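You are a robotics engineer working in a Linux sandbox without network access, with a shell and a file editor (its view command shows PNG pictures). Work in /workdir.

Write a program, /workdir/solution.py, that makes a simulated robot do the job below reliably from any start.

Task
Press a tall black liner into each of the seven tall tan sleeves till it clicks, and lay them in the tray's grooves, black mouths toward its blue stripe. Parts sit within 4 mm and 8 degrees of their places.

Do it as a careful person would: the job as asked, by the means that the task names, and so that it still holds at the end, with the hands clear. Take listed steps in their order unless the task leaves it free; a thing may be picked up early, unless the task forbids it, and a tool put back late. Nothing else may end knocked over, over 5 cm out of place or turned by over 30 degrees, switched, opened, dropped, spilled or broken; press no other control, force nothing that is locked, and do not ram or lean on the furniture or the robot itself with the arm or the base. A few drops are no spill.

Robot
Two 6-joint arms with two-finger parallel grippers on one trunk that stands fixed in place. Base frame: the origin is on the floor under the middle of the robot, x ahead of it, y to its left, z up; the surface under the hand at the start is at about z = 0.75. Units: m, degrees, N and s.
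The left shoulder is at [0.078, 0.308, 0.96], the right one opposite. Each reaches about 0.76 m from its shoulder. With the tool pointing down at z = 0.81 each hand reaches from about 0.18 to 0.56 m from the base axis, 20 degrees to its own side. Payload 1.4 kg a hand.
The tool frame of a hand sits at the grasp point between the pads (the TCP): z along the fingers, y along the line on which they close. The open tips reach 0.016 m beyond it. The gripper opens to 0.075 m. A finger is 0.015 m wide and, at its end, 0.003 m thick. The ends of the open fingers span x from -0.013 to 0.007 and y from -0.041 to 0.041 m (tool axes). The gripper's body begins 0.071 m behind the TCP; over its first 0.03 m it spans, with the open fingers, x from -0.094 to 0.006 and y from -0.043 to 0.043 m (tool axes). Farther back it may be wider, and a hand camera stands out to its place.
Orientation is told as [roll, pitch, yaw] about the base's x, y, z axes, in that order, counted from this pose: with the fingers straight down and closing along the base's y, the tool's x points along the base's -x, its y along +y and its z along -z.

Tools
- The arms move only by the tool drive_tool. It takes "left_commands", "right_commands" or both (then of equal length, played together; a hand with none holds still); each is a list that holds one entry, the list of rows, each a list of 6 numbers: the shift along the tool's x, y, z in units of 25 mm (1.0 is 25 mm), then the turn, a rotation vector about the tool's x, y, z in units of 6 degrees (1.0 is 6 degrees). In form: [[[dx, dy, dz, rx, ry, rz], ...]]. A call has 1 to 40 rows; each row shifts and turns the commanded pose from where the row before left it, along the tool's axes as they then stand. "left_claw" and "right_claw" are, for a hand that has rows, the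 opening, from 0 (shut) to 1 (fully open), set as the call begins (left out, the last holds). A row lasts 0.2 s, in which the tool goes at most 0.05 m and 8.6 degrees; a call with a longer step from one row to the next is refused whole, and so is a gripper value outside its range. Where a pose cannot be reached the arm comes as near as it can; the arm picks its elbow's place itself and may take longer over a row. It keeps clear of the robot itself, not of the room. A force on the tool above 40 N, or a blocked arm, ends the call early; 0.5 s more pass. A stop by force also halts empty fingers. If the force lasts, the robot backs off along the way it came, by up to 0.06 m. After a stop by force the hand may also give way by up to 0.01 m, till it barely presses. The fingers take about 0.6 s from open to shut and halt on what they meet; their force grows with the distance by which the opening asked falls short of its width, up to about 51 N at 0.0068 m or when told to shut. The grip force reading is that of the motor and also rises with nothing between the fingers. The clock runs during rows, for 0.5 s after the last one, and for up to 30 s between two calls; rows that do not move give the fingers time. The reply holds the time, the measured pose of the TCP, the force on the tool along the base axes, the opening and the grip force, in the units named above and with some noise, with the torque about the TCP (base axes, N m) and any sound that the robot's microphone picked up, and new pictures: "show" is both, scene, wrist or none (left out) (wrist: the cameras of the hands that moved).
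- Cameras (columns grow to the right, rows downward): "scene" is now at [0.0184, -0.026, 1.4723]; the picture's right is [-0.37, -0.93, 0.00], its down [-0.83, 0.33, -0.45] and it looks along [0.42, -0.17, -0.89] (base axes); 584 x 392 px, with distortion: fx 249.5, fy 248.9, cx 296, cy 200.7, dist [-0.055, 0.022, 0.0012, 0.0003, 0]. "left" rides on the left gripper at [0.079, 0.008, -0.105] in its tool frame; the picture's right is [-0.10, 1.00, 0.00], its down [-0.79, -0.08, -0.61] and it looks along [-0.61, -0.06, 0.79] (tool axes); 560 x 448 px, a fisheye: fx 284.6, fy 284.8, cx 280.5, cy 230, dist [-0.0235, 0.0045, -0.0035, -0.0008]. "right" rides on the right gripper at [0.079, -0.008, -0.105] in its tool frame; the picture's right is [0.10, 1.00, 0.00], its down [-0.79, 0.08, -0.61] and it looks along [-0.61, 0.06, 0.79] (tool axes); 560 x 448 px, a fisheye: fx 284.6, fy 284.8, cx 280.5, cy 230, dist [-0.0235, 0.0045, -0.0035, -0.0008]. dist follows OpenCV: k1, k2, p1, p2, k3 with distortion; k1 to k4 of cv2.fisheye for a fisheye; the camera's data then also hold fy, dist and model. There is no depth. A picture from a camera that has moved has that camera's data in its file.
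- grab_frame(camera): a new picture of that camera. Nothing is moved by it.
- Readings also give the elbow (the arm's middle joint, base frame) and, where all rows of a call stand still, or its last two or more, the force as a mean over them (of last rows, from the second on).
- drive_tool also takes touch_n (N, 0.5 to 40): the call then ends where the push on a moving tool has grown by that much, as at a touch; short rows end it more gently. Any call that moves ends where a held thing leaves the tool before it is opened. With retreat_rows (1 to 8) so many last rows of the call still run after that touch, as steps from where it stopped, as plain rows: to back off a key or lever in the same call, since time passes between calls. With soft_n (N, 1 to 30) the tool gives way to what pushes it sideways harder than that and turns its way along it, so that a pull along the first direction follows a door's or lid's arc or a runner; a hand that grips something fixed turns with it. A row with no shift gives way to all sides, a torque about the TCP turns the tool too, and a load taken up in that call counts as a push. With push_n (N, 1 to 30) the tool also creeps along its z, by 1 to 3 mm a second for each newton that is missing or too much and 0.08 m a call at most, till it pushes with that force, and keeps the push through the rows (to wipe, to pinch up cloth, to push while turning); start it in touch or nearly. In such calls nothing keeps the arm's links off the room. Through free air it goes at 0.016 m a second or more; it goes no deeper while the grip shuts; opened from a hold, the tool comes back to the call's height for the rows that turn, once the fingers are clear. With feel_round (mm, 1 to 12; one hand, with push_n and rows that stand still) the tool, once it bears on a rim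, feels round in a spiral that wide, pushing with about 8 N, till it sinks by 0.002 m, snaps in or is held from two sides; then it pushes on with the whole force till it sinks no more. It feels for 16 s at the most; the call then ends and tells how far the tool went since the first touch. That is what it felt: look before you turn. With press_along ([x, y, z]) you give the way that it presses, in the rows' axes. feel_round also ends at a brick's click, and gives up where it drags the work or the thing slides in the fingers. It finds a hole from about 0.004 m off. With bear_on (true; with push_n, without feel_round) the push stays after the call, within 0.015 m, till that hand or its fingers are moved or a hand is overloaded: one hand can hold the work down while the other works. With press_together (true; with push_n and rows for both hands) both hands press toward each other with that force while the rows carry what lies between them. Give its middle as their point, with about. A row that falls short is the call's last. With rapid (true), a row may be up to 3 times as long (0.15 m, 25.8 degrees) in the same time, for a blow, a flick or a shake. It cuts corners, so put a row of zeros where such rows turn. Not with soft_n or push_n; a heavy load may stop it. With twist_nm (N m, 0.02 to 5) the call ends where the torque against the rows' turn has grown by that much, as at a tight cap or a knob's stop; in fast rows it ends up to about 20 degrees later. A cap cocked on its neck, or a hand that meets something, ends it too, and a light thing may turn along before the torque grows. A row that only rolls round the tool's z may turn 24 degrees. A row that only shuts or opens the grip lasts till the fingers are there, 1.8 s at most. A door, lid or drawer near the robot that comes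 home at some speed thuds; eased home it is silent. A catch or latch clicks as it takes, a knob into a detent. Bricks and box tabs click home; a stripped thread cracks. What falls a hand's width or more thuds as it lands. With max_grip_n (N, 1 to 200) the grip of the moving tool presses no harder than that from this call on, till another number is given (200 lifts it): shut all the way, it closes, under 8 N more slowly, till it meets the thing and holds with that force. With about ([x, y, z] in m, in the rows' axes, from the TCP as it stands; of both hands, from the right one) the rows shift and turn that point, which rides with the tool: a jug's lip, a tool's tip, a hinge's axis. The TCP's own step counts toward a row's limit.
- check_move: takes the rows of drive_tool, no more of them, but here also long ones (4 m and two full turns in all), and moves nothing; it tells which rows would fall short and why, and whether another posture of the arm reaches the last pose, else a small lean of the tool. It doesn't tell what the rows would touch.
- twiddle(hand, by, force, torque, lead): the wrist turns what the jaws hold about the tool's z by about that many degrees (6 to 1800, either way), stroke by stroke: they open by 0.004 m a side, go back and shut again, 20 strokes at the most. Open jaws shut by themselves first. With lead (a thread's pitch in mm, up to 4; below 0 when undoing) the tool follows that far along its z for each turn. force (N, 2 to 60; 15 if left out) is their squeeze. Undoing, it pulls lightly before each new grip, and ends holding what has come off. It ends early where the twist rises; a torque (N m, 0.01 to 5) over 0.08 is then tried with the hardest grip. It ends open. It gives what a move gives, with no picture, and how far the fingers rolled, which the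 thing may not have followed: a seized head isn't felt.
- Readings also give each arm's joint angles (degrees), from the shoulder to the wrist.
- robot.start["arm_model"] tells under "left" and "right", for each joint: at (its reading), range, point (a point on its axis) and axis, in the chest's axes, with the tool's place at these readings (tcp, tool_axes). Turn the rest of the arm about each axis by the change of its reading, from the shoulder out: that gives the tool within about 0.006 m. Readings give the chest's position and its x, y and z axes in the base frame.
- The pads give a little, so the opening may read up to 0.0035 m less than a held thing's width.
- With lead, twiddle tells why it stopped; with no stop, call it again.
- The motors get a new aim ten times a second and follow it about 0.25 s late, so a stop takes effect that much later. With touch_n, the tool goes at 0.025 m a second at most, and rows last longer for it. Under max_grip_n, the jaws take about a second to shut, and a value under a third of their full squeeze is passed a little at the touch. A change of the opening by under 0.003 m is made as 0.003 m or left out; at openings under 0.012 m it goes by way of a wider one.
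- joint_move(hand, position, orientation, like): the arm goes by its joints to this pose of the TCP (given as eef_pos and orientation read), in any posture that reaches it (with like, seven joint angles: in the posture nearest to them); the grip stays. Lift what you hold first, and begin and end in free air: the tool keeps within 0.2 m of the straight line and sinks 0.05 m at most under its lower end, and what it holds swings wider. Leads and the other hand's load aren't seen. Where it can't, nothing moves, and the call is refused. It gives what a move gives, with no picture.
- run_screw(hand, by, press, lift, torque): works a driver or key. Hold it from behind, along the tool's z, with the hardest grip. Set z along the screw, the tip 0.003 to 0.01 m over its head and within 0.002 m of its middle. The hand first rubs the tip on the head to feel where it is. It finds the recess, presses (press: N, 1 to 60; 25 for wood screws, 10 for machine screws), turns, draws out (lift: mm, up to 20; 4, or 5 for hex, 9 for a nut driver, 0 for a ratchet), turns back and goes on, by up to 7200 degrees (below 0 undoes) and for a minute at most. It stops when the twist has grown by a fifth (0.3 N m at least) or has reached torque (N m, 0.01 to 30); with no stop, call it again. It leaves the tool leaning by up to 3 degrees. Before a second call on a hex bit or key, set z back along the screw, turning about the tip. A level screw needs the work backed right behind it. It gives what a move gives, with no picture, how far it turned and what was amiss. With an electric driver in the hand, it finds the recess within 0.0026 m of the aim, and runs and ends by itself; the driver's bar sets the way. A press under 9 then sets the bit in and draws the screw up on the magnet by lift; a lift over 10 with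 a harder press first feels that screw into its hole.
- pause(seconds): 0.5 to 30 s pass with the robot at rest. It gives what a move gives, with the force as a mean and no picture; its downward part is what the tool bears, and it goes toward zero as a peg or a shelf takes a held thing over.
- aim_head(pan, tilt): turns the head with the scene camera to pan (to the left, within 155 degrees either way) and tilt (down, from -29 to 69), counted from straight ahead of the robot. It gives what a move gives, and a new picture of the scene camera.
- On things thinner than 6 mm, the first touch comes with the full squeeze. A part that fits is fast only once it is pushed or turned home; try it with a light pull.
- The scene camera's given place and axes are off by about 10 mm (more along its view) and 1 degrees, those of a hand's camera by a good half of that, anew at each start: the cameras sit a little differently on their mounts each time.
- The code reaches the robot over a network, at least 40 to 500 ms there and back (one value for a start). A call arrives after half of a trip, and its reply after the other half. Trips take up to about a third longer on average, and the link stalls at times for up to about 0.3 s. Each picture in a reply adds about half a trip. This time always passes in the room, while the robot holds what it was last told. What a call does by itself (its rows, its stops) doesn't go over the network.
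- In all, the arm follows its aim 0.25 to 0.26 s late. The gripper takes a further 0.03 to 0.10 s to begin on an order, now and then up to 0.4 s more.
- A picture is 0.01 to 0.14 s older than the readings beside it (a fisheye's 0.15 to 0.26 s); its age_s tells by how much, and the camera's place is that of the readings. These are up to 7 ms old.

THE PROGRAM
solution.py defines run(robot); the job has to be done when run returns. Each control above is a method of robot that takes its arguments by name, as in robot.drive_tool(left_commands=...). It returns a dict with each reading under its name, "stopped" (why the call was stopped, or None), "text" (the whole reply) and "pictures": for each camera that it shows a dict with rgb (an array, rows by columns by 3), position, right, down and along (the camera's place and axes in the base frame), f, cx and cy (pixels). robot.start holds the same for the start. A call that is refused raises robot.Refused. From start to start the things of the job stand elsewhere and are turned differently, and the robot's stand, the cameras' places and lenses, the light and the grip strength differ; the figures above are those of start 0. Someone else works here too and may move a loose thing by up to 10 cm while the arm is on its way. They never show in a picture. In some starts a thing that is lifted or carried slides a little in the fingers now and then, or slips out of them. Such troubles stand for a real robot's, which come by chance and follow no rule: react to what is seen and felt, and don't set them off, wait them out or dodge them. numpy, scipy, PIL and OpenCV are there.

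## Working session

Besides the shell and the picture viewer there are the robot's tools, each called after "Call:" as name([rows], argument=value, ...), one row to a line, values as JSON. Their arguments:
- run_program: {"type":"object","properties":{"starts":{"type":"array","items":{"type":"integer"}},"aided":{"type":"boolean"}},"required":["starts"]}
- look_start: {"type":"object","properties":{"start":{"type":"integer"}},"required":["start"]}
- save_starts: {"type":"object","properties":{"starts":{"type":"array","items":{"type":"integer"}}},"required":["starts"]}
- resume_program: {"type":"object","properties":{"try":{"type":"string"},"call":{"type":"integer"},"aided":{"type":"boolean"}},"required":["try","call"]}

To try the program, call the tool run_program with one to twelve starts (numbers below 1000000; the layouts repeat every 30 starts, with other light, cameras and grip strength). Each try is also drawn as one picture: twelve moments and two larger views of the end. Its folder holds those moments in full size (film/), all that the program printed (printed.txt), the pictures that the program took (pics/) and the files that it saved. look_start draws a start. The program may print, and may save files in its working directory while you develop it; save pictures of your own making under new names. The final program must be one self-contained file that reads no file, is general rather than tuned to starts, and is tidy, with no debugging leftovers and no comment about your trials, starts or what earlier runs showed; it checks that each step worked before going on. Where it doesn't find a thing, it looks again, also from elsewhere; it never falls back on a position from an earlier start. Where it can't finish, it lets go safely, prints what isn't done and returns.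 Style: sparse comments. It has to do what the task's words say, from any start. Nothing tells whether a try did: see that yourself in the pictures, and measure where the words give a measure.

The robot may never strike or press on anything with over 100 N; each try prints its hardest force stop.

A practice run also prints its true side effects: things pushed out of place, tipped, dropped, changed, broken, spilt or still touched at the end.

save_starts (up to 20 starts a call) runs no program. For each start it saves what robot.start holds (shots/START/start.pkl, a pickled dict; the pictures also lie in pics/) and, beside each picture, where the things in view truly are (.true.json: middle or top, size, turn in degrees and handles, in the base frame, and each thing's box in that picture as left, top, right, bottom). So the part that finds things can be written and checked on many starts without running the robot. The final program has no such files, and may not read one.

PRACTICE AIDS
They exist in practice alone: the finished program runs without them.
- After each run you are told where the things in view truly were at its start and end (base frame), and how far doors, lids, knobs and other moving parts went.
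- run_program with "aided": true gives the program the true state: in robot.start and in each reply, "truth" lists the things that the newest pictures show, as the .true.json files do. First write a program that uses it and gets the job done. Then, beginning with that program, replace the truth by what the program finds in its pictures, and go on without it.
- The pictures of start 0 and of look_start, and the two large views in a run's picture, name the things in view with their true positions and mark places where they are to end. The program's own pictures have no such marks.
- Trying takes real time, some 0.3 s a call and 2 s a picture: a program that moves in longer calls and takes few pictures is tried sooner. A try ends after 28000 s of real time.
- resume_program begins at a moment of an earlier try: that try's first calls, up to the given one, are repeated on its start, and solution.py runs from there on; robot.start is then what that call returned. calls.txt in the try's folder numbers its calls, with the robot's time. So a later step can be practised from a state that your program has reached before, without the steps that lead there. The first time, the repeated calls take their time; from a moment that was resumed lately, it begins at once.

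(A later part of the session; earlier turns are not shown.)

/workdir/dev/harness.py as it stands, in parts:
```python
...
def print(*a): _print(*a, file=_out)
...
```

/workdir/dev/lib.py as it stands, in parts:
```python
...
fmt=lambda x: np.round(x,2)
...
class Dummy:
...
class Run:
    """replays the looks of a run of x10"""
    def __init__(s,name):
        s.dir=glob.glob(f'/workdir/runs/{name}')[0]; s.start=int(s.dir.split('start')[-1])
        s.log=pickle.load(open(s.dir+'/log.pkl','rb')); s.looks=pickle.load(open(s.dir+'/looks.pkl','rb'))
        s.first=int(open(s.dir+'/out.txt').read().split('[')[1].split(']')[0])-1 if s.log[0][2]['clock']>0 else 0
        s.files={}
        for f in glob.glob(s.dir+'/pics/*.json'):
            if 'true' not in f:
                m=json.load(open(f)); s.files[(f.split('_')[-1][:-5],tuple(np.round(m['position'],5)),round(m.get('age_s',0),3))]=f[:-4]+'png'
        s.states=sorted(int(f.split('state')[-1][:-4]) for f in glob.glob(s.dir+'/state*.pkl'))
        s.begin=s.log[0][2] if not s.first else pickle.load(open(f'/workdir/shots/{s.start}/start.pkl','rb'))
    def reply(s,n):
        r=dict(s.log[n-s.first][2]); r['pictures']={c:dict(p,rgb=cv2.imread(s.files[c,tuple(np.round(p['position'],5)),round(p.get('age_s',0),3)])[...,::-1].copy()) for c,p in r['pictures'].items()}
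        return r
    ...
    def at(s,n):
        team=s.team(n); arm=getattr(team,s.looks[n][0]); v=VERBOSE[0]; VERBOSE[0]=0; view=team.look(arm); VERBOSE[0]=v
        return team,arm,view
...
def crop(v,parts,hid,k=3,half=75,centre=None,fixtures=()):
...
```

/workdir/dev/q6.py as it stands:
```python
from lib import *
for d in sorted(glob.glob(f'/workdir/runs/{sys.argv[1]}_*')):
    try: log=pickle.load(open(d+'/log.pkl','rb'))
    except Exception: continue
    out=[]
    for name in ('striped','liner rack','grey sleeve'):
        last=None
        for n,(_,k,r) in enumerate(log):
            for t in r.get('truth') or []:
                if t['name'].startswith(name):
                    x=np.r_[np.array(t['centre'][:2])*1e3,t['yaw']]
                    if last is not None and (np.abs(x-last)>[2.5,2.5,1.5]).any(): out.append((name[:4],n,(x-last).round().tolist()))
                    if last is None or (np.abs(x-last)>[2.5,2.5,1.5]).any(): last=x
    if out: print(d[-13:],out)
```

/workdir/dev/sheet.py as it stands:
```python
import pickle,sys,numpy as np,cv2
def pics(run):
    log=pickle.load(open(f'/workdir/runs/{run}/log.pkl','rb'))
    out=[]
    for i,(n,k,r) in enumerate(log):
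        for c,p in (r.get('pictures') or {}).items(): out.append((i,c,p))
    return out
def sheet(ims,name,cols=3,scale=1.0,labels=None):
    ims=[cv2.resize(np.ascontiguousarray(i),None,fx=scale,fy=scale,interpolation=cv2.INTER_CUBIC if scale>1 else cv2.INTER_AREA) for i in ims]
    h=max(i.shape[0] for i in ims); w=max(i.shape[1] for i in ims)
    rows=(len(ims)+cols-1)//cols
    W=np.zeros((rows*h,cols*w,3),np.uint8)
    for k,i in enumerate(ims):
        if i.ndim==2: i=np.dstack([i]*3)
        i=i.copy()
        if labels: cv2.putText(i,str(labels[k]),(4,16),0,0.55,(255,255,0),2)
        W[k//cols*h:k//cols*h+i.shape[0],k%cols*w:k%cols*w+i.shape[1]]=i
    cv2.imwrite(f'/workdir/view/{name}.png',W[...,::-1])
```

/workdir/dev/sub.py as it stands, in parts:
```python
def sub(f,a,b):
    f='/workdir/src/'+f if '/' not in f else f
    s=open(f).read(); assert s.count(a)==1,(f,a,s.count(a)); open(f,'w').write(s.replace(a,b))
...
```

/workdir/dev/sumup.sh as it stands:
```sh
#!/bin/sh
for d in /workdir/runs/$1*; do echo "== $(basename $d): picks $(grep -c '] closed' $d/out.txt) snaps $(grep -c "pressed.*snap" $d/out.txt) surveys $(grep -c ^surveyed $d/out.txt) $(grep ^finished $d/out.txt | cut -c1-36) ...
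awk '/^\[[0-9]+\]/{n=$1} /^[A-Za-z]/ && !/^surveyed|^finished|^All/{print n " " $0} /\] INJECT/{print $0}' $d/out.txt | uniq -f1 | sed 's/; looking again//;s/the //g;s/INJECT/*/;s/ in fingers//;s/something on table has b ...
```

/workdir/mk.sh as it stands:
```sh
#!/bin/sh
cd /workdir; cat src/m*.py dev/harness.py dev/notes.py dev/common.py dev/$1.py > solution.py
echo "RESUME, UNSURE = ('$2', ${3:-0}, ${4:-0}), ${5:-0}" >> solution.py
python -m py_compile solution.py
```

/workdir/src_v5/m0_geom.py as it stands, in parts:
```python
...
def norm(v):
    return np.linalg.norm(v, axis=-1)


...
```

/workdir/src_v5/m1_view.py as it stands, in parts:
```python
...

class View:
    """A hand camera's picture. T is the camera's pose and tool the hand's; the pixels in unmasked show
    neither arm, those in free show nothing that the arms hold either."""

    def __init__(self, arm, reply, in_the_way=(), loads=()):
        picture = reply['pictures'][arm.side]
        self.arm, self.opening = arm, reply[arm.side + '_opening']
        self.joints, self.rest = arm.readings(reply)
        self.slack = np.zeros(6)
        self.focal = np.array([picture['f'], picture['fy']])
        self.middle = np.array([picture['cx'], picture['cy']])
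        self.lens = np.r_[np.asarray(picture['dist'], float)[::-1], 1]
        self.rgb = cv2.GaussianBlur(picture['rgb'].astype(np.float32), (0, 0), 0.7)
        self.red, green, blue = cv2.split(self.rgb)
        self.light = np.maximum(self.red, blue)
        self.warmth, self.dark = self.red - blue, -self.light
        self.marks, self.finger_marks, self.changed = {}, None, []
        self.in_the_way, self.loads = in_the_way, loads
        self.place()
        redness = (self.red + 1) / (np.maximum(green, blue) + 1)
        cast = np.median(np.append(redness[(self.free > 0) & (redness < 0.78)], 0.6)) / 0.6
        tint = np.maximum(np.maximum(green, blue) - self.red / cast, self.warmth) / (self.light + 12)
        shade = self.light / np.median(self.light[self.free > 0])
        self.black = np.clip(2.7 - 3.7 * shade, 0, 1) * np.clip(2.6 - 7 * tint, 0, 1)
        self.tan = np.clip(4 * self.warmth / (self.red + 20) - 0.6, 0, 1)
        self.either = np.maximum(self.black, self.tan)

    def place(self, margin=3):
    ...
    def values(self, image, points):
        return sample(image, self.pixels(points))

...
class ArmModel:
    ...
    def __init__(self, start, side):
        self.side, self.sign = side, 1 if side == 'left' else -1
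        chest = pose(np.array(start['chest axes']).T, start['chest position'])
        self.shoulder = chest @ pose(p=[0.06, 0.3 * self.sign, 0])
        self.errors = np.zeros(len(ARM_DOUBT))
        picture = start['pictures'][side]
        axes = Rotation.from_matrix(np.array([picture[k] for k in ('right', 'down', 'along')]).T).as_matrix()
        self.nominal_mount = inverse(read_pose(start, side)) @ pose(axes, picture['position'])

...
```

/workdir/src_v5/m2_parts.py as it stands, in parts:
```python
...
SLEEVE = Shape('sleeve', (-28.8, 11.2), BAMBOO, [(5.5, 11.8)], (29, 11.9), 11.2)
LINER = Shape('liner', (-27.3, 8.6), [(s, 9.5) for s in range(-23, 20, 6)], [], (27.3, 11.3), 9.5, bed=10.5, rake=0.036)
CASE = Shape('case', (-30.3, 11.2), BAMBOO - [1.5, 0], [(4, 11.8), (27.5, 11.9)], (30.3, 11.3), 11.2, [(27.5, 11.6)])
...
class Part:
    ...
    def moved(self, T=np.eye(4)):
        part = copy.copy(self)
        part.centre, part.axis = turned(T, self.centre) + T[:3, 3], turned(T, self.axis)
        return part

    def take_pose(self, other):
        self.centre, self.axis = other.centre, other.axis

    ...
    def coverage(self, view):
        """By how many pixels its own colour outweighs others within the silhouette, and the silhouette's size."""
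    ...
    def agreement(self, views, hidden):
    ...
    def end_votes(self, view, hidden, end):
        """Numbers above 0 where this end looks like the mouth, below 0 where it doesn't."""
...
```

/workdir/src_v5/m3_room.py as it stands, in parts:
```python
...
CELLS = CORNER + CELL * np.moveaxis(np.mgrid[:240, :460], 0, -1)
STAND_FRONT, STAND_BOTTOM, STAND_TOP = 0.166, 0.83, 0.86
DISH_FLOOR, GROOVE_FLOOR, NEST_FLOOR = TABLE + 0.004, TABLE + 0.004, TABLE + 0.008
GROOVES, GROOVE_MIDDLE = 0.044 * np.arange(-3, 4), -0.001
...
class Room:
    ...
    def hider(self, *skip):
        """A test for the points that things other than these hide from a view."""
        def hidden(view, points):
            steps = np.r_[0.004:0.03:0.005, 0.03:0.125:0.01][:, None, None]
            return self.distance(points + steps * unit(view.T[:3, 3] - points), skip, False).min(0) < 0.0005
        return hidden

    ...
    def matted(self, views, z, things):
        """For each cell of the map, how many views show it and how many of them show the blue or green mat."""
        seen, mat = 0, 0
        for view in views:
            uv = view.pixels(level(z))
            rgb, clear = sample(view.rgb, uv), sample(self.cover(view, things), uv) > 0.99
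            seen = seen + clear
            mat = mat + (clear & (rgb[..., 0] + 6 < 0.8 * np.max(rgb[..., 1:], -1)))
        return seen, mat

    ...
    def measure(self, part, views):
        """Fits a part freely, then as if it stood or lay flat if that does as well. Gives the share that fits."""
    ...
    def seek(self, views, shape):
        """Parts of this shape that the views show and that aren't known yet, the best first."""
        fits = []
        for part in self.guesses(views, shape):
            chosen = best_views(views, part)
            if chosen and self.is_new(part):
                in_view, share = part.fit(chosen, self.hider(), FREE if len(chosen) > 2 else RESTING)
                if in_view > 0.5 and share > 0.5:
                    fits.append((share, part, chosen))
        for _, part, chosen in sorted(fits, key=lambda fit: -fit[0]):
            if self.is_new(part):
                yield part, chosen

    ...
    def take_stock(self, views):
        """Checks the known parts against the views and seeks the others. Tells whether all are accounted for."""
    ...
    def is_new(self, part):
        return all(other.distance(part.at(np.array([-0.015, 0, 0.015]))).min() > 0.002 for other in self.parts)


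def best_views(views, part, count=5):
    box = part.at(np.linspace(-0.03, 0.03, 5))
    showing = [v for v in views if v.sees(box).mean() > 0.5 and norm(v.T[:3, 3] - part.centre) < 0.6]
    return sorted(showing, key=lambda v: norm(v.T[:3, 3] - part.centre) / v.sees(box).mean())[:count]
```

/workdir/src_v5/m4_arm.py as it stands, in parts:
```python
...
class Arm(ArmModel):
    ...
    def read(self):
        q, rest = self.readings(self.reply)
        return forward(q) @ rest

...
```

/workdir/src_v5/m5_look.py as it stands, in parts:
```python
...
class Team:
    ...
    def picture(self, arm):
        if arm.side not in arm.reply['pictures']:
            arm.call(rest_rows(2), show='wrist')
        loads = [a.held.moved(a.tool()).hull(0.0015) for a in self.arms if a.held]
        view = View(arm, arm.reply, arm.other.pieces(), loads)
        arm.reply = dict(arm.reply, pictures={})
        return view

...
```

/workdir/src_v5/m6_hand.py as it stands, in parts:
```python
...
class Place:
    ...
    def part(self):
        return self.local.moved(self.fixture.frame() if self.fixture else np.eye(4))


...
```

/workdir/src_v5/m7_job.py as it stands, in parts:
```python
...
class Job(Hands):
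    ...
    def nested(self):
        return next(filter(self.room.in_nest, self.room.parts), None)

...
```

```bash
cd /workdir/dev && cat > _e.py <<'E'
from sub import *
sub('m1_view.py','''class View:
    """A hand camera's picture. T is''','''def smoothed(picture):
    return cv2.GaussianBlur(picture['rgb'].astype(np.float32), (0, 0), 0.7)


def colour_balance(picture):
    """The gains that give the blue mat the same share of red in any light and camera."""
    red, green, blue = cv2.split(smoothed(picture))
    redness, lit = (red + 1) / (np.maximum(green, blue) + 1), np.maximum(green, blue) > 70
    mat = lit & (blue > green) & (redness < 1.2 * np.percentile(redness[lit], 20))
    return np.float32([np.clip(0.62 / np.median(np.append(redness[mat], 0.62)), 0.75, 1.25), 1, 1])


class View:
    """A hand camera's picture. T is''')
sub('m1_view.py',"self.rgb = cv2.GaussianBlur(picture['rgb'].astype(np.float32), (0, 0), 0.7)\n","self.rgb = smoothed(picture) * arm.balance\n")
sub('m1_view.py',"""        picture = start['pictures'][side]
""","""        picture = start['pictures'][side]
        self.balance = colour_balance(picture)
""")
sub('m3_room.py',"(rgb[..., 0] + 6 < 0.8 * np.max(rgb[..., 1:], -1))","(rgb[..., 0] + 6 < 0.83 * np.minimum(np.max(rgb[..., 1:], -1), 240))")
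E
python _e.py && cat > u6.py <<'E'
from lib import *
a=np.load('/tmp/light.npy'); o=[]
for row in a:
    st=pickle.load(open(f'/workdir/shots/{int(row[0])}/start.pkl','rb')); o.append([row[1],colour_balance(st['pictures'][('right','left')[int(row[1])]])[0]*row[2]])
o=np.array(o)
for s in(0,1): print(np.percentile(o[o[:,0]==s,1],[0,10,50,90,100])*100)
res=pickle.load(open('/tmp/mat.pkl','rb')); out=[]
for name,o in res:
    for s,side in ((-1,'right'),(1,'left')):
        if (o[:,0]==s).sum()>3:
            g=colour_balance({'rgb':cv2.imread(f'/workdir/runs/{name}/pics/000_{side}.png')[...,::-1]})[0]; m=np.median(o[o[:,0]==s],0)
            out.append([s,m[1]*g,m[2]*g,m[4]*g,m[5]*g])
out=np.array(out)
for s in(-1,1): print(np.percentile(out[out[:,0]==s,1:],[0,10,50,90,100],axis=0).T)
E
OMP_NUM_THREADS=1 python u6.py
```

```text
[61.62 61.85 61.97 62.11 62.26]
[60.75 61.76 61.95 62.15 62.56]
[[0.6  0.61 0.62 0.63 0.64]
 [0.62 0.63 0.65 0.67 0.68]
 [0.93 0.96 0.99 1.02 1.05]
 [0.93 0.97 1.   1.04 1.06]]
[[0.59 0.6  0.61 0.62 0.63]
 [0.6  0.62 0.64 0.67 0.67]
 [0.88 0.95 0.98 1.01 1.03]
 [0.89 0.96 0.99 1.02 1.04]]
```

```bash
cd /workdir/dev && cat > u7.py <<'E'
from lib import *
from multiprocessing import Pool
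def one(name):
    R=Run(name); rows=[]
    for n in sorted(R.looks)[2::2]:
        team,arm,v=R.at(n); room=team.room; both=[]
        for bal in (np.float32([1,1,1]),arm.balance):
            arm.balance=bal; arm.reply=R.reply(n); w=team.picture(arm); w.slack=v.slack; w.place(); row=[]
            for p in room.parts+([arm.held.moved(w.tool)] if arm.held else []):
                if norm(w.T[:3,3]-p.centre)>.3: continue
                hid=room.hider(p); iv,sh=p.agreement([w],hid); c,s=p.coverage(w)
                votes=[e*x for e in(-1,1) for x in p.end_votes(w,hid,e)]
                row.append([[SLEEVE,LINER,CASE].index(p.shape),iv,sh,c/s,np.mean(votes) if votes else np.nan])
            both.append(row)
        rows+=[a+b for a,b in zip(*both) if a[1]>.5]
    a=np.array(rows); s=f"{name} gain {[round(float(x.balance[0]),2) for x in Job(Dummy(R.begin)).arms]}"
    for k,nm in enumerate('SLC'):
        b=a[a[:,0]==k]
        s+=f"\n  {nm} n{len(b)} share {b[:,2].mean():.3f}->{b[:,7].mean():.3f} cover {b[:,3].mean():.2f}->{b[:,8].mean():.2f} vote {np.nanmean(b[:,4]):.2f}->{np.nanmean(b[:,9]):.2f} wrong {(b[:,4]<-.1).sum()}->{(b[:,9]<-.1).sum()}"
    return s
for s in Pool(2).map(one,sys.argv[1:]): print(s)
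E
sed -i 's/s.begin=s.log\[0\]\[2\] if not s.first else/s.begin=s.reply(0) if not s.first else/' lib.py
OMP_NUM_THREADS=1 timeout 560 python u7.py 043_start7047 039_start5011 032_start2003 032_start2018 031_start2026 033_start3026 2>&1 | tail -30
```

```text
043_start7047 gain [0.86, 0.82]
  S n85 share 0.792->0.776 cover 0.95->0.84 vote 0.97->0.90 wrong 0->0
  L n42 share 0.778->0.778 cover 0.89->0.89 vote 0.76->0.75 wrong 0->0
  C n72 share 0.903->0.880 cover 0.89->0.82 vote 0.27->0.41 wrong 1->1
039_start5011 gain [0.88, 0.9]
  S n43 share 0.617->0.622 cover 0.93->0.89 vote 0.92->0.92 wrong 1->0
  L n41 share 0.707->0.709 cover 0.89->0.89 vote 0.77->0.76 wrong 0->0
  C n93 share 0.818->0.803 cover 0.90->0.87 vote 0.68->0.77 wrong 4->3
032_start2003 gain [1.12, 1.04]
  S n103 share 0.588->0.591 cover 0.75->0.80 vote 0.79->0.82 wrong 7->5
  L n85 share 0.673->0.673 cover 0.77->0.78 vote 0.61->0.61 wrong 1->1
  C n149 share 0.816->0.821 cover 0.78->0.82 vote 0.79->0.78 wrong 2->3
032_start2018 gain [1.11, 1.11]
  S n111 share 0.706->0.708 cover 0.78->0.86 vote 0.81->0.84 wrong 7->3
  L n74 share 0.794->0.792 cover 0.77->0.78 vote 0.77->0.77 wrong 0->0
  C n93 share 0.775->0.796 cover 0.76->0.80 vote 0.73->0.73 wrong 4->4
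031_start2026 gain [1.17, 1.14]
  S n54 share 0.667->0.676 cover 0.78->0.89 vote 0.91->0.96 wrong 2->0
  L n77 share 0.778->0.777 cover 0.82->0.82 vote 0.57->0.57 wrong 3->3
  C n121 share 0.848->0.868 cover 0.80->0.86 vote 0.75->0.72 wrong 3->4
033_start3026 gain [0.91, 0.9]
  S n56 share 0.587->0.585 cover 0.90->0.87 vote 1.00->0.98 wrong 0->0
  L n64 share 0.774->0.771 cover 0.85->0.85 vote 0.72->0.70 wrong 1->1
  C n80 share 0.792->0.786 cover 0.87->0.84 vote 0.73->0.78 wrong 3->2
```

```bash
cd /workdir/dev && cat > u8.py <<'E'
from lib import *
R=Run('043_start7047'); ims=[]
for ns in ((417,418,419,420,421,422),(454,455,456,458,459,460)):
    vs=[R.at(n) for n in ns]; team=vs[-1][0]; views=[v for _,_,v in vs]
    print(team.room.take_stock(views),team.room.dish.where,len(team.room.parts)); room=team.room
    im=np.zeros((240,460,3),np.uint8); im[room.mat>0]=(40,90,160); im[room.clutter[1][0]<0]=(200,200,0); im[room.clutter[0][0]<0]=(255,0,0)
    ims.append(im[::-1,::-1])
cv2.imwrite('/workdir/view/a.png',np.hstack(ims)[...,::-1])
E
OMP_NUM_THREADS=1 python u8.py; cd ..; ./mk.sh x10 none 0 0 0
```

```text
True [0.41 0.15 1.61] 8
True [0.41 0.15 1.64] 9
```

View /workdir/view/a.png

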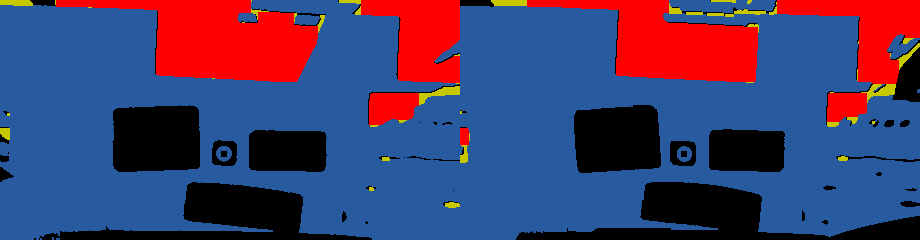

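```bash
cd /workdir/dev && cat > u8.py <<'E'
from lib import *
R=Run('043_start7047')
ns=(454,455,456,458,459,460)
vs=[R.at(n) for n in ns]; team=vs[-1][0]; views=[v for _,_,v in vs]; room=team.room
L=lambda:print([(p.shape.name[0],*np.round(p.centre*1e3).astype(int).tolist(),round(float(p.sureness),2)) for p in room.parts])
L()
for p in room.parts:
    ch=best_views(views,p); q=p.moved(); print(p.shape.name,len(ch),fmt(p.agreement(ch,room.hider(p))),end=' '); print(round(room.measure(p,ch),2),end='; '); p.take_pose(q)
print(); room.take_stock(views); L()
v=views[:3]+views[-1:]; p=team.nested()
cv2.imwrite('/workdir/view/a.png',np.hstack([crop(w,[p],room.hider(p),k=4,half=40) for w in v])[...,::-1])
E
OMP_NUM_THREADS=1 python u8.py
```

```text
[('s', 389, 150, 767, 1.6), ('l', 192, -363, 760, 0.71), ('c', 200, -233, 766, 3.13), ('c', 207, -189, 766, 3.09), ('c', 222, -57, 766, 3.1), ('c', 229, 31, 766, 2.97), ('c', 215, -102, 766, 3.1), ('c', 374, -46, 789, 0.97)]
sleeve 5 [1.   0.96] 0.96; liner 1 [1. 1.] 1.0; case 1 [0.85 0.93] 1.0; case 1 [0.85 0.93] 0.97; case 2 [1.  0.9] 0.92; case 2 [1.   0.84] 0.89; case 2 [1.   0.94] 0.98; case 4 [0.78 0.61] 0.63; 
[('s', 389, 150, 768, 2.24), ('l', 191, -362, 760, 1.07), ('c', 200, -232, 766, 3.13), ('c', 207, -189, 766, 3.09), ('c', 222, -57, 766, 3.1), ('c', 231, 31, 766, 2.97), ('c', 215, -102, 766, 3.1), ('s', 829, -216, 779, 0.63), ('c', 373, -48, 788, 0.86)]
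```

```bash
cd /workdir/dev && cat > u9.py <<'E'
import glob,re,ast
n=0
for f in sorted(glob.glob('/workdir/runs/0[34]*/out.txt')):
    for l in open(f):
        if l.startswith('surveyed'):
            ps=ast.literal_eval(l[l.index('['):]); n+=1
            c=lambda k:sum(p[0]==k for p in ps)
            far=[p for p in ps if p[1]>690 or not -560<p[2]<330]
            if far or c('c')+c('s')>7 or c('c')+c('l')>7: print(f.split('/')[-2],c('s'),c('l'),c('c'),far)
print(n)
E
python u9.py
```

```text
301
```

```bash
cd /workdir/dev && cat > _e.py <<'E'
from sub import *
sub('m3_room.py',"            if chosen and self.is_new(part):\n                in_view","            if chosen and self.is_new(part) and part.centre[0] < FARTHEST:\n                in_view")
sub('m3_room.py',"STAND_FRONT, STAND_BOTTOM, STAND_TOP = 0.166, 0.83, 0.86\n","STAND_FRONT, STAND_BOTTOM, STAND_TOP, FARTHEST = 0.166, 0.83, 0.86, 0.74\n")
E
python _e.py && OMP_NUM_THREADS=1 python u8.py | tail -1; cd ..; ./mk.sh x10 none 0 0 0
```

```text
[('s', 389, 150, 768, 2.24), ('l', 191, -362, 760, 1.07), ('c', 200, -232, 766, 3.13), ('c', 207, -189, 766, 3.09), ('c', 222, -57, 766, 3.1), ('c', 231, 31, 766, 2.97), ('c', 215, -102, 766, 3.1), ('c', 373, -47, 787, 0.86)]
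```

Call:
run_program(starts=[9114,9006,9033,9028,9058,9016,9061,9034], aided=true)

```text
start 9114: the program ran to its end; ended at 1571 s after 712 calls; force stops 0; side effects: none; picture: runs/051_start9114/film.png
truly, at the start (base frame, m): striped grooved tray middle [0.313, -0.056, 0.756], turned -87.0 degrees; tall tan sleeve middle [0.546, 0.239, 0.783], turned -87.0 degrees; tall tan sleeve middle [0.552, 0.185, 0.783], turned -87.0 degrees; tall tan sleeve middle [0.551, 0.131, 0.783], turned -87.0 degrees; tall tan sleeve middle [0.557, 0.077, 0.783], turned -87.0 degrees; tall tan sleeve middle [0.479, 0.074, 0.783], turned -87.0 degrees; tall tan sleeve middle [0.475, 0.217, 0.766], turned -78.0 degrees; tall tan sleeve middle [0.479, 0.153, 0.766], turned -93.0 degrees; tall black liner middle [0.417, -0.195, 0.761], turned 90.0 degrees; tall black liner middle [0.552, -0.045, 0.761], turned 128.0 degrees; tall black liner middle [0.392, -0.383, 0.761], turned -21.0 degrees; tall black liner middle [0.616, -0.117, 0.761], turned -7.0 degrees; tall black liner middle [0.656, -0.28, 0.761], turned -124.0 degrees; tall black liner middle [0.594, -0.183, 0.761], turned -147.0 degrees; tall black liner middle [0.348, -0.26, 0.761], turned -169.0 degrees; liner rack middle [0.49, -0.225, 0.758], turned -90.0 degrees
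truly, at the end (base frame, m): striped grooved tray middle [0.312, -0.059, 0.756], turned -87.0 degrees; tall tan sleeve middle [0.309, 0.03, 0.766], turned -87.0 degrees; tall tan sleeve middle [0.32, -0.19, 0.766], turned 93.0 degrees; tall tan sleeve middle [0.313, -0.102, 0.766], turned -87.0 degrees; tall tan sleeve middle [0.311, -0.015, 0.766], turned 93.0 degrees; tall tan sleeve middle [0.306, 0.074, 0.766], turned -87.0 degrees; tall tan sleeve middle [0.317, -0.146, 0.766], turned -87.0 degrees; tall tan sleeve middle [0.313, -0.058, 0.766], turned 93.0 degrees; tall black liner middle [0.307, -0.015, 0.766], turned -87.0 degrees; tall black liner middle [0.312, -0.146, 0.766], turned 93.0 degrees; tall black liner middle [0.304, 0.03, 0.766], turned 93.0 degrees; tall black liner middle [0.301, 0.073, 0.766], turned 93.0 degrees; tall black liner middle [0.308, -0.058, 0.766], turned 93.0 degrees; tall black liner middle [0.309, -0.102, 0.766], turned -87.0 degrees; tall black liner middle [0.315, -0.19, 0.766], turned 93.0 degrees; green hose plug middle [0.285, -0.474, 0.756], turned -178.0 degrees

start 9006: the program ran to its end; ended at 1523 s after 642 calls; force stops 0; side effects: none; picture: runs/051_start9006/film.png
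truly, at the start (base frame, m): striped grooved tray middle [0.347, 0.014, 0.756], turned -86.0 degrees; tall tan sleeve middle [0.609, 0.286, 0.783], turned -94.0 degrees; tall tan sleeve middle [0.608, 0.232, 0.783], turned -94.0 degrees; tall tan sleeve middle [0.601, 0.178, 0.783], turned -94.0 degrees; tall tan sleeve middle [0.6, 0.124, 0.783], turned -94.0 degrees; tall tan sleeve middle [0.522, 0.13, 0.783], turned -94.0 degrees; tall tan sleeve middle [0.536, 0.273, 0.766], turned -85.0 degrees; tall tan sleeve middle [0.532, 0.209, 0.766], turned -100.0 degrees; tall black liner middle [0.353, -0.202, 0.761], turned 74.0 degrees; tall black liner middle [0.534, -0.341, 0.761], turned -161.0 degrees; tall black liner middle [0.451, -0.11, 0.761], turned 81.0 degrees; tall black liner middle [0.65, -0.007, 0.761], turned -166.0 degrees; tall black liner middle [0.445, 0.001, 0.761], turned -92.0 degrees; tall black liner middle [0.427, -0.192, 0.761], turned -174.0 degrees; tall black liner middle [0.651, -0.141, 0.761], turned 76.0 degrees; liner rack middle [0.54, -0.175, 0.758], turned -90.0 degrees
truly, at the end (base frame, m): striped grooved tray middle [0.347, 0.015, 0.756], turned -86.0 degrees; tall tan sleeve middle [0.354, -0.073, 0.766], turned 94.0 degrees; tall tan sleeve middle [0.349, -0.029, 0.766], turned -86.0 degrees; tall tan sleeve middle [0.347, 0.014, 0.766], turned -86.0 degrees; tall tan sleeve middle [0.343, 0.058, 0.766], turned -86.0 degrees; tall tan sleeve middle [0.357, -0.117, 0.766], turned 94.0 degrees; tall tan sleeve middle [0.337, 0.147, 0.766], turned -86.0 degrees; tall tan sleeve middle [0.34, 0.103, 0.766], turned 94.0 degrees; tall black liner middle [0.345, -0.029, 0.766], turned 94.0 degrees; tall black liner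 middle [0.339, 0.058, 0.766], turned 94.0 degrees; tall black liner middle [0.349, -0.073, 0.766], turned 94.0 degrees; tall black liner middle [0.333, 0.146, 0.766], turned -86.0 degrees; tall black liner middle [0.352, -0.118, 0.766], turned 94.0 degrees; tall black liner middle [0.343, 0.014, 0.766], turned 94.0 degrees; green hose plug middle [0.335, -0.424, 0.756], turned -178.0 degrees; black hose plug middle [0.438, -0.424, 0.756], turned -178.0 degrees

start 9033: the program ran to its end; ended at 1335 s after 631 calls; force stops 0; side effects: none; picture: runs/051_start9033/film.png
truly, at the start (base frame, m): striped grooved tray middle [0.335, -0.14, 0.756], turned -90.0 degrees; tall tan sleeve middle [0.545, 0.114, 0.783], turned -87.0 degrees; tall tan sleeve middle [0.551, 0.06, 0.783], turned -87.0 degrees; tall tan sleeve middle [0.55, 0.006, 0.783], turned -87.0 degrees; tall tan sleeve middle [0.556, -0.048, 0.783], turned -87.0 degrees; tall tan sleeve middle [0.478, -0.051, 0.783], turned -87.0 degrees; tall tan sleeve middle [0.474, 0.092, 0.766], turned -78.0 degrees; tall tan sleeve middle [0.478, 0.028, 0.766], turned -93.0 degrees; tall black liner middle [0.281, -0.441, 0.761], turned 24.0 degrees; tall black liner middle [0.373, -0.408, 0.761], turned -26.0 degrees; tall black liner middle [0.657, -0.302, 0.761], turned -40.0 degrees; tall black liner middle [0.414, -0.245, 0.761], turned -114.0 degrees; tall black liner middle [0.562, -0.185, 0.761], turned 13.0 degrees; tall black liner middle [0.594, -0.405, 0.761], turned -78.0 degrees; tall black liner middle [0.249, -0.191, 0.76], turned 134.0 degrees; liner rack middle [0.49, -0.325, 0.758], turned -90.0 degrees
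truly, at the end (base frame, m): striped grooved tray middle [0.335, -0.142, 0.756], turned -90.0 degrees; tall tan sleeve middle [0.334, -0.01, 0.766], turned 90.0 degrees; tall tan sleeve middle [0.336, -0.054, 0.766], turned 90.0 degrees; tall tan sleeve middle [0.334, -0.23, 0.766], turned 90.0 degrees; tall tan sleeve middle [0.335, -0.142, 0.766], turned 90.0 degrees; tall tan sleeve middle [0.334, -0.185, 0.766], turned 90.0 degrees; tall tan sleeve middle [0.336, -0.098, 0.766], turned -90.0 degrees; tall tan sleeve middle [0.335, -0.273, 0.766], turned -90.0 degrees; tall black liner middle [0.33, -0.273, 0.766], turned 90.0 degrees; tall black liner middle [0.33, -0.185, 0.766], turned 90.0 degrees; tall black liner middle [0.331, -0.098, 0.766], turned 90.0 degrees; tall black liner middle [0.33, -0.01, 0.766], turned -90.0 degrees; tall black liner middle [0.33, -0.142, 0.766], turned 90.0 degrees; tall black liner middle [0.33, -0.23, 0.766], turned 90.0 degrees; tall black liner middle [0.332, -0.054, 0.766], turned 90.0 degrees; green hose plug middle [0.285, -0.574, 0.756], turned -178.0 degrees

start 9028: the program ran to its end; ended at 1689 s after 644 calls; force stops 0; side effects: none; picture: runs/051_start9028/film.png
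truly, at the start (base frame, m): striped grooved tray middle [0.267, -0.06, 0.756], turned 89.0 degrees; tall tan sleeve middle [0.477, 0.194, 0.783], turned -86.0 degrees; tall tan sleeve middle [0.483, 0.141, 0.783], turned -86.0 degrees; tall tan sleeve middle [0.483, 0.087, 0.783], turned -86.0 degrees; tall tan sleeve middle [0.49, 0.033, 0.783], turned -86.0 degrees; tall tan sleeve middle [0.412, 0.029, 0.783], turned -86.0 degrees; tall tan sleeve middle [0.406, 0.172, 0.766], turned -77.0 degrees; tall tan sleeve middle [0.411, 0.108, 0.766], turned -92.0 degrees; tall black liner middle [0.555, -0.091, 0.761], turned 150.0 degrees; tall black liner middle [0.566, -0.024, 0.761], turned -112.0 degrees; tall black liner middle [0.55, -0.157, 0.761], turned 173.0 degrees; tall black liner middle [0.283, -0.383, 0.761], turned 1.0 degrees; tall black liner middle [0.274, -0.31, 0.761], turned 130.0 degrees; tall black liner middle [0.473, -0.069, 0.76], turned -6.0 degrees; tall black liner middle [0.408, -0.43, 0.761], turned -52.0 degrees; liner rack middle [0.44, -0.275, 0.758], turned -90.0 degrees
truly, at the end (base frame, m): striped grooved tray middle [0.266, -0.061, 0.756], turned 89.0 degrees; tall tan sleeve middle [0.265, -0.104, 0.766], turned -91.0 degrees; tall tan sleeve middle [0.264, -0.061, 0.766], turned -91.0 degrees; tall tan sleeve middle [0.262, -0.149, 0.766], turned -91.0 degrees; tall tan sleeve middle [0.269, 0.071, 0.766], turned -91.0 degrees; tall tan sleeve middle [0.262, -0.193, 0.766], turned -91.0 degrees; tall tan sleeve middle [0.269, 0.027, 0.766], turned -91.0 degrees; tall tan sleeve middle [0.266, -0.017, 0.766], turned 88.0 degrees; tall black liner middle [0.269, -0.105, 0.766], turned -91.0 degrees; tall black liner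 middle [0.273, 0.027, 0.766], turned 89.0 degrees; tall black liner middle [0.269, -0.061, 0.766], turned 89.0 degrees; tall black liner middle [0.274, 0.071, 0.766], turned -92.0 degrees; tall black liner middle [0.266, -0.149, 0.766], turned -91.0 degrees; tall black liner middle [0.27, -0.017, 0.766], turned -91.0 degrees; tall black liner middle [0.266, -0.193, 0.766], turned -91.0 degrees; green hose plug middle [0.235, -0.524, 0.756], turned -178.0 degrees

start 9058: the program ran to its end; ended at 1455 s after 637 calls; force stops 0; side effects: none; picture: runs/051_start9058/film.png
truly, at the start (base frame, m): striped grooved tray middle [0.267, -0.06, 0.756], turned 89.0 degrees; tall tan sleeve middle [0.477, 0.194, 0.783], turned -86.0 degrees; tall tan sleeve middle [0.483, 0.141, 0.783], turned -86.0 degrees; tall tan sleeve middle [0.483, 0.087, 0.783], turned -86.0 degrees; tall tan sleeve middle [0.49, 0.033, 0.783], turned -86.0 degrees; tall tan sleeve middle [0.412, 0.029, 0.783], turned -86.0 degrees; tall tan sleeve middle [0.406, 0.172, 0.766], turned -77.0 degrees; tall tan sleeve middle [0.411, 0.108, 0.766], turned -92.0 degrees; tall black liner middle [0.555, -0.091, 0.761], turned 150.0 degrees; tall black liner middle [0.566, -0.024, 0.761], turned -112.0 degrees; tall black liner middle [0.55, -0.157, 0.761], turned 173.0 degrees; tall black liner middle [0.283, -0.383, 0.761], turned 1.0 degrees; tall black liner middle [0.274, -0.31, 0.761], turned 130.0 degrees; tall black liner middle [0.473, -0.069, 0.76], turned -6.0 degrees; tall black liner middle [0.408, -0.43, 0.761], turned -52.0 degrees; liner rack middle [0.44, -0.275, 0.758], turned -90.0 degrees
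truly, at the end (base frame, m): striped grooved tray middle [0.265, -0.063, 0.756], turned 89.0 degrees; tall tan sleeve middle [0.263, -0.108, 0.766], turned -91.0 degrees; tall tan sleeve middle [0.266, -0.063, 0.766], turned -91.0 degrees; tall tan sleeve middle [0.263, -0.152, 0.766], turned -91.0 degrees; tall tan sleeve middle [0.267, 0.024, 0.766], turned -91.0 degrees; tall tan sleeve middle [0.261, -0.196, 0.766], turned -91.0 degrees; tall tan sleeve middle [0.266, -0.02, 0.766], turned 89.0 degrees; tall tan sleeve middle [0.268, 0.069, 0.766], turned 89.0 degrees; tall black liner middle [0.271, -0.063, 0.766], turned -91.0 degrees; tall black liner middle [0.272, 0.069, 0.766], turned -91.0 degrees; tall black liner middle [0.268, -0.108, 0.766], turned -91.0 degrees; tall black liner middle [0.272, 0.024, 0.766], turned -91.0 degrees; tall black liner middle [0.268, -0.152, 0.766], turned -91.0 degrees; tall black liner middle [0.27, -0.02, 0.766], turned -91.0 degrees; tall black liner middle [0.266, -0.196, 0.766], turned -91.0 degrees; green hose plug middle [0.235, -0.524, 0.756], turned -178.0 degrees

start 9016: the program ran to its end; ended at 1822 s after 699 calls; force stops 0; side effects: none; picture: runs/051_start9016/film.png
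truly, at the start (base frame, m): striped grooved tray middle [0.335, -0.14, 0.756], turned -90.0 degrees; tall tan sleeve middle [0.535, 0.13, 0.783], turned -85.0 degrees; tall tan sleeve middle [0.542, 0.076, 0.783], turned -85.0 degrees; tall tan sleeve middle [0.543, 0.022, 0.783], turned -85.0 degrees; tall tan sleeve middle [0.55, -0.032, 0.783], turned -85.0 degrees; tall tan sleeve middle [0.472, -0.037, 0.783], turned -85.0 degrees; tall tan sleeve middle [0.465, 0.106, 0.766], turned -76.0 degrees; tall tan sleeve middle [0.47, 0.042, 0.766], turned -91.0 degrees; tall black liner middle [0.524, -0.5, 0.761], turned 3.0 degrees; tall black liner middle [0.243, -0.192, 0.761], turned 151.0 degrees; tall black liner middle [0.469, -0.199, 0.761], turned -2.0 degrees; tall black liner middle [0.614, -0.258, 0.761], turned 123.0 degrees; tall black liner middle [0.397, -0.386, 0.761], turned 21.0 degrees; tall black liner middle [0.423, -0.244, 0.761], turned -87.0 degrees; tall black liner middle [0.561, -0.287, 0.761], turned 90.0 degrees; silver punch plate middle [0.47, 0.572, 0.772], turned -90.0 degrees
truly, at the end (base frame, m): striped grooved tray middle [0.334, -0.137, 0.756], turned -90.0 degrees; tall tan sleeve middle [0.334, -0.05, 0.766], turned 90.0 degrees; tall tan sleeve middle [0.335, -0.006, 0.766], turned 90.0 degrees; tall tan sleeve middle [0.335, -0.138, 0.766], turned 90.0 degrees; tall tan sleeve middle [0.335, -0.181, 0.766], turned 90.0 degrees; tall tan sleeve middle [0.335, -0.269, 0.766], turned 90.0 degrees; tall tan sleeve middle [0.336, -0.093, 0.766], turned -90.0 degrees; tall tan sleeve middle [0.334, -0.226, 0.766], turned -90.0 degrees; tall black liner middle [0.33, -0.269, 0.766], turned 90.0 degrees; tall black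 liner middle [0.33, -0.05, 0.766], turned 90.0 degrees; tall black liner middle [0.33, -0.138, 0.766], turned -90.0 degrees; tall black liner middle [0.331, -0.093, 0.766], turned 90.0 degrees; tall black liner middle [0.33, -0.181, 0.766], turned -90.0 degrees; tall black liner middle [0.33, -0.006, 0.766], turned -90.0 degrees; tall black liner middle [0.33, -0.226, 0.766], turned 90.0 degrees; green hose plug middle [0.285, -0.574, 0.756], turned -178.0 degrees

start 9061: the program ran to its end; ended at 1623 s after 645 calls; force stops 0; side effects: none; picture: runs/051_start9061/film.png
truly, at the start (base frame, m): striped grooved tray middle [0.284, -0.041, 0.756], turned -87.0 degrees; tall tan sleeve middle [0.496, 0.133, 0.783], turned -87.0 degrees; tall tan sleeve middle [0.502, 0.079, 0.783], turned -87.0 degrees; tall tan sleeve middle [0.5, 0.025, 0.783], turned -87.0 degrees; tall tan sleeve middle [0.506, -0.029, 0.783], turned -87.0 degrees; tall tan sleeve middle [0.428, -0.032, 0.783], turned -87.0 degrees; tall tan sleeve middle [0.425, 0.112, 0.766], turned -78.0 degrees; tall tan sleeve middle [0.428, 0.047, 0.766], turned -93.0 degrees; tall black liner middle [0.493, -0.476, 0.761], turned -33.0 degrees; tall black liner middle [0.523, -0.178, 0.761], turned 51.0 degrees; tall black liner middle [0.31, -0.458, 0.761], turned -110.0 degrees; tall black liner middle [0.54, -0.383, 0.761], turned 94.0 degrees; tall black liner middle [0.241, -0.256, 0.761], turned -6.0 degrees; tall black liner middle [0.381, -0.494, 0.761], turned 70.0 degrees; tall black liner middle [0.319, -0.322, 0.761], turned -105.0 degrees; liner rack middle [0.44, -0.325, 0.758], turned -90.0 degrees
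truly, at the end (base frame, m): striped grooved tray middle [0.282, -0.048, 0.756], turned -87.0 degrees; tall tan sleeve middle [0.287, -0.136, 0.766], turned 93.0 degrees; tall tan sleeve middle [0.285, -0.092, 0.766], turned 93.0 degrees; tall tan sleeve middle [0.277, 0.04, 0.766], turned 93.0 degrees; tall tan sleeve middle [0.275, 0.084, 0.766], turned 93.0 degrees; tall tan sleeve middle [0.29, -0.179, 0.766], turned 93.0 degrees; tall tan sleeve middle [0.283, -0.048, 0.766], turned 93.0 degrees; tall tan sleeve middle [0.28, -0.003, 0.766], turned -87.0 degrees; tall black liner middle [0.285, -0.179, 0.766], turned -87.0 degrees; tall black liner middle [0.271, 0.084, 0.766], turned 93.0 degrees; tall black liner middle [0.279, -0.048, 0.766], turned -87.0 degrees; tall black liner middle [0.276, -0.004, 0.766], turned 93.0 degrees; tall black liner middle [0.281, -0.092, 0.766], turned -87.0 degrees; tall black liner middle [0.282, -0.136, 0.766], turned -87.0 degrees; green hose plug middle [0.235, -0.574, 0.756], turned -178.0 degrees; liner rack middle [0.44, -0.325, 0.758], turned -90.0 degrees

start 9034: the program ran to its end; ended at 1364 s after 571 calls; force stops 0; side effects: none; picture: runs/051_start9034/film.png
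truly, at the start (base frame, m): striped grooved tray middle [0.258, 0.015, 0.756], turned 104.0 degrees; tall tan sleeve middle [0.501, 0.286, 0.783], turned -90.0 degrees; tall tan sleeve middle [0.504, 0.232, 0.783], turned -90.0 degrees; tall tan sleeve middle [0.5, 0.178, 0.783], turned -90.0 degrees; tall tan sleeve middle [0.503, 0.124, 0.783], turned -90.0 degrees; tall tan sleeve middle [0.425, 0.125, 0.783], turned -90.0 degrees; tall tan sleeve middle [0.429, 0.268, 0.766], turned -81.0 degrees; tall tan sleeve middle [0.429, 0.204, 0.766], turned -96.0 degrees; tall black liner middle [0.542, -0.048, 0.761], turned 94.0 degrees; tall black liner middle [0.581, 0.147, 0.761], turned -68.0 degrees; tall black liner middle [0.402, -0.358, 0.761], turned -68.0 degrees; tall black liner middle [0.548, -0.155, 0.761], turned 83.0 degrees; tall black liner middle [0.459, -0.053, 0.761], turned 12.0 degrees; tall black liner middle [0.58, -0.255, 0.761], turned -173.0 degrees; tall black liner middle [0.582, -0.323, 0.761], turned 83.0 degrees; black hose plug middle [0.338, -0.424, 0.756], turned -178.0 degrees
truly, at the end (base frame, m): striped grooved tray middle [0.257, 0.014, 0.756], turned 104.0 degrees; tall tan sleeve middle [0.246, 0.057, 0.766], turned 104.0 degrees; tall tan sleeve middle [0.235, 0.1, 0.766], turned 104.0 degrees; tall tan sleeve middle [0.288, -0.114, 0.766], turned -76.0 degrees; tall tan sleeve middle [0.257, 0.014, 0.766], turned -76.0 degrees; tall tan sleeve middle [0.226, 0.142, 0.766], turned -76.0 degrees; tall tan sleeve middle [0.278, -0.072, 0.766], turned 104.0 degrees; tall tan sleeve middle [0.267, -0.028, 0.766], turned -76.0 degrees; tall black liner middle [0.292, -0.113, 0.766], turned 104.0 degrees; tall black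 liner middle [0.239, 0.101, 0.766], turned -76.0 degrees; tall black liner middle [0.23, 0.143, 0.766], turned 104.0 degrees; tall black liner middle [0.25, 0.058, 0.766], turned -76.0 degrees; tall black liner middle [0.283, -0.071, 0.766], turned -76.0 degrees; tall black liner middle [0.262, 0.015, 0.766], turned -76.0 degrees; tall black liner middle [0.271, -0.027, 0.766], turned 104.0 degrees; green hose plug middle [0.235, -0.424, 0.756], turned -178.0 degrees
```

```bash
cd /workdir; ls runs | cut -d_ -f1 | sort | uniq -c | tail -12 | tr '\n' ';'; echo; sh dev/sumup.sh 051; grep -H "relaxed" runs/051*/out.txt | cut -c6-120; cd dev; OMP_NUM_THREADS=1 python q6.py 051
```

```text
     12 033;     12 034;      1 035;      1 036;      1 037;      1 038;      6 039;     12 040;      4 041;      4 042;      6 043;      8 051;
== 051_start9006: picks 27 snaps 7 surveys 1 finished 7 calls 642 clock 1523.0 cp
[517] sleeve slid;
== 051_start9016: picks 30 snaps 7 surveys 3 finished 7 calls 699 clock 1821.8 cp
[176] case did not stay where it was put;
== 051_start9028: picks 29 snaps 7 surveys 1 finished 7 calls 644 clock 1688.4 cp
[166] case slid;[460] sleeve slid;
== 051_start9033: picks 27 snaps 7 surveys 1 finished 7 calls 631 clock 1335.4 cp

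== 051_start9034: picks 24 snaps 7 surveys 1 finished 7 calls 571 clock 1363.7 cp

== 051_start9058: picks 28 snaps 7 surveys 1 finished 7 calls 637 clock 1454.8 cp
[441] sleeve slid;[577] liner slid;
== 051_start9061: picks 29 snaps 7 surveys 1 finished 7 calls 645 clock 1622.4 cp

== 051_start9114: picks 32 snaps 7 surveys 1 finished 7 calls 712 clock 1570.9 cp

051_start9016 [('stri', 688, [-1.0, 3.0, 0.0])]
051_start9034 [('stri', 290, [0.0, -4.0, 0.0]), ('stri', 559, [-1.0, 3.0, 0.0])]
051_start9058 [('stri', 420, [-1.0, -3.0, 0.0])]
051_start9061 [('stri', 346, [-1.0, -3.0, 0.0]), ('stri', 523, [0.0, -3.0, 0.0])]
051_start9114 [('stri', 598, [-1.0, -3.0, 0.0])]
```

```bash
cd /workdir/dev && OMP_NUM_THREADS=1 python q11.py 051 2>&1 | cut -c1-170; cd ..; awk '/^\[(19[0-9]|20[0-9])\]/{p=1} /^\[23[0-9]\]/{p=0} p' runs/043_start6013/out.txt | cut -c1-190 | grep -v "] look" | head -24;  awk '/^\[(16[0-9])\]/{p=1} /^\[19[0-9]\]/{p=0} p' runs/051_start9016/out.txt | cut -c1-190 | grep -v "] look" | head -20
```

```text
9006 517 SLID sleeve true in tool [-3.6  0.3 22.3] was [-3.3  0.9 18.5] belief [-5.1  0.1 18.7] dtilt -4 -1
9028 166 SLID case true in tool [ 8.4 -0.9 20.8] was [10.3 -1.4 19.6] belief [ 9.2  0.1 18.6] dtilt -6 -1
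9028 460 SLID sleeve true in tool [-13.5   0.5  27.1] was [-12.2   0.2  26.6] belief [-11.5   0.1  24.3] dtilt -5 0
9058 433  sleeve true in tool [-18.6  -1.1  25.3] was [-13.4   1.8  26.2] belief [-13.6  -0.1  25. ] dtilt 0 0
9058 441 SLID sleeve true in tool [-15.9  -0.1  29.6] was [-15.1   0.3  27.4] belief [-13.6  -0.1  25. ] dtilt -2 0
9058 445 SLID sleeve true in tool [-15.3  -0.5  29.4] was [-17.   -0.5  28.9] belief [-13.8  -0.3  26.3] dtilt 0 0
9058 447  sleeve true in tool [-16.6  -0.1  29.6] was [-15.3  -0.5  29.4] belief [-10.1  -0.1  32.9] dtilt 13 0
9058 577 SLID liner true in tool [ 0.5  0.9 10.3] was [ 0.3 -2.2  9.8] belief [1.4 0.  8.8] dtilt 0 0
9114 86  case true in tool [18.6 -5.  20.4] was [20.5  0.2 22.7] belief [18.1  0.4 21.6] dtilt -1 -1
[192] down [0.55, 0.81, -1.32]
[193] closed 22.9
[194] held 0.14 [0.65, 0.62] [-8.6, -0.12, 27.79] [0.71, -0.0, -0.71] 2.18
      truth sleeve [0.509, 0.167, 0.801] tilt 90 yaw -86.0
--- step at call 194 clock 502.2 cpu 25
[194] deliver nest [521.66, -82.06, 787.0] [0.0, 0.0, 1.0] [42.61, 58.04, -14.3, 39.5, -45.65, -97.76]
[196] held 0.69 [0.65, 0.69] [-8.6, -0.12, 27.79] [0.71, -0.0, -0.71] 2.85
[197] held 0.69 [0.65, 0.69] [-8.6, -0.12, 27.79] [0.71, -0.0, -0.71] 3.51
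[200] entry0 [0.44, 0.12, 0.61]
[206] held 0.85 [0.65, 0.85] [-8.6, -0.12, 27.79] [0.71, -0.0, -0.71] 4.18
[208] entry0 [-0.68, -0.07, -0.71]
[214] held 0.85 [0.65, 0.85] [-8.6, -0.12, 27.79] [0.71, -0.0, -0.71] 4.85
[216] entry0 [0.23, 0.7, 0.73]
[221] entered False [2.73, -2.93, 6.62]
the sleeve did not go in; looking again
surveyed 2 [('s', 564, 81), ('s', 571, 135), ('s', 570, 190), ('s', 565, 27), ('l', 460, -460), ('l', 636, -367), ('l', 653, -76), ('l', 661, -231), ('l', 473, -189), ('c', 347, 103), ('c', 
      truth sleeve [0.286, -0.404, 1.026] tilt 71 yaw -113.0
--- step at call 229 clock 596.0 cpu 29
[229] deliver mat [360.0, -392.0, 779.0] [0.0, 0.0, 1.0] [12.45, 38.16, 30.17, 34.7, -44.78, -70.24]
[160] fetch right case [475.24, -144.64, 789.17] [-0.01, 0.01, 1.0] grip [-0.71, -0.0, -0.71] [11.76, 0.0, 17.25] 0.02 [42.18, 59.31, -14.3, 55.29, -44.33, -72.95]
[161] confirmed case [0.56, 1.0] [0.03, -0.23, 0.26] 1.63 2.3
[162] over [1.1, 0.2, 0.48]
[165] down [-0.85, -1.78, -0.37]
[166] closed 23.3
[167] held 0.42 [0.64, 0.86] [-3.53, 0.0, 21.64] [0.72, -0.02, -0.69] 2.3
--- step at call 167 clock 482.1 cpu 29
[167] deliver mat [348.0, -500.0, 761.5] [-0.77, -0.64, 0.0] [-50.96, 32.42, 27.51, 28.87, 43.27, -89.86]
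[169] held 0.79 [0.64, 0.79] [-3.53, 0.0, 21.64] [0.72, -0.02, -0.69] 2.3
[170] held 0.79 [0.64, 0.79] [-3.53, 0.0, 21.64] [0.72, -0.02, -0.69] 2.3
[173] down [0.31, 0.84, -0.32]
[176] not confirmed [1.0, 0.03] [-1885.49, 3182.0]
the case did not stay where it was put; looking again
```

```bash
cd /workdir && python - <<'E'
import glob,re,collections
best={}
for f in sorted(glob.glob('runs/0[345]*/out.txt')):
    p=[(int(m[1]),float(m[2]),bool(m[3])) for m in re.finditer(r'\] pressed (\d+) ([\d.]+) (snap)?',open(f).read())]
    if len(p)>=5: best[f.split('start')[1].split('/')[0]]=(sorted(x[0] for x in p if x[2])[len(p)//2-1],max(x[0] for x in p),max(x[1] for x in p),sum(not x[2] for x in p))
print(len(best),sorted(collections.Counter(v[0] for v in best.values()).items()))
print(sorted(best.items(),key=lambda kv:-kv[1][1])[:8])
print([(k,v) for k,v in best.items() if v[3]])
E
```

```text
34 [(12, 1), (16, 14), (20, 16), (22, 3)]
[('5011', (20, 28, 26.5, 0)), ('9034', (16, 28, 26.7, 0)), ('4027', (20, 27, 27.5, 0)), ('5007', (12, 27, 26.6, 0)), ('3002', (20, 26, 24.4, 0)), ('3011', (20, 26, 26.1, 0)), ('3018', (22, 26, 26.1, 0)), ('3024', (16, 26, 26.7, 0))]
[]
```

```bash
cd /workdir && ./mk.sh x12 none 0 0 0 && echo ok
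```

```text
ok
```

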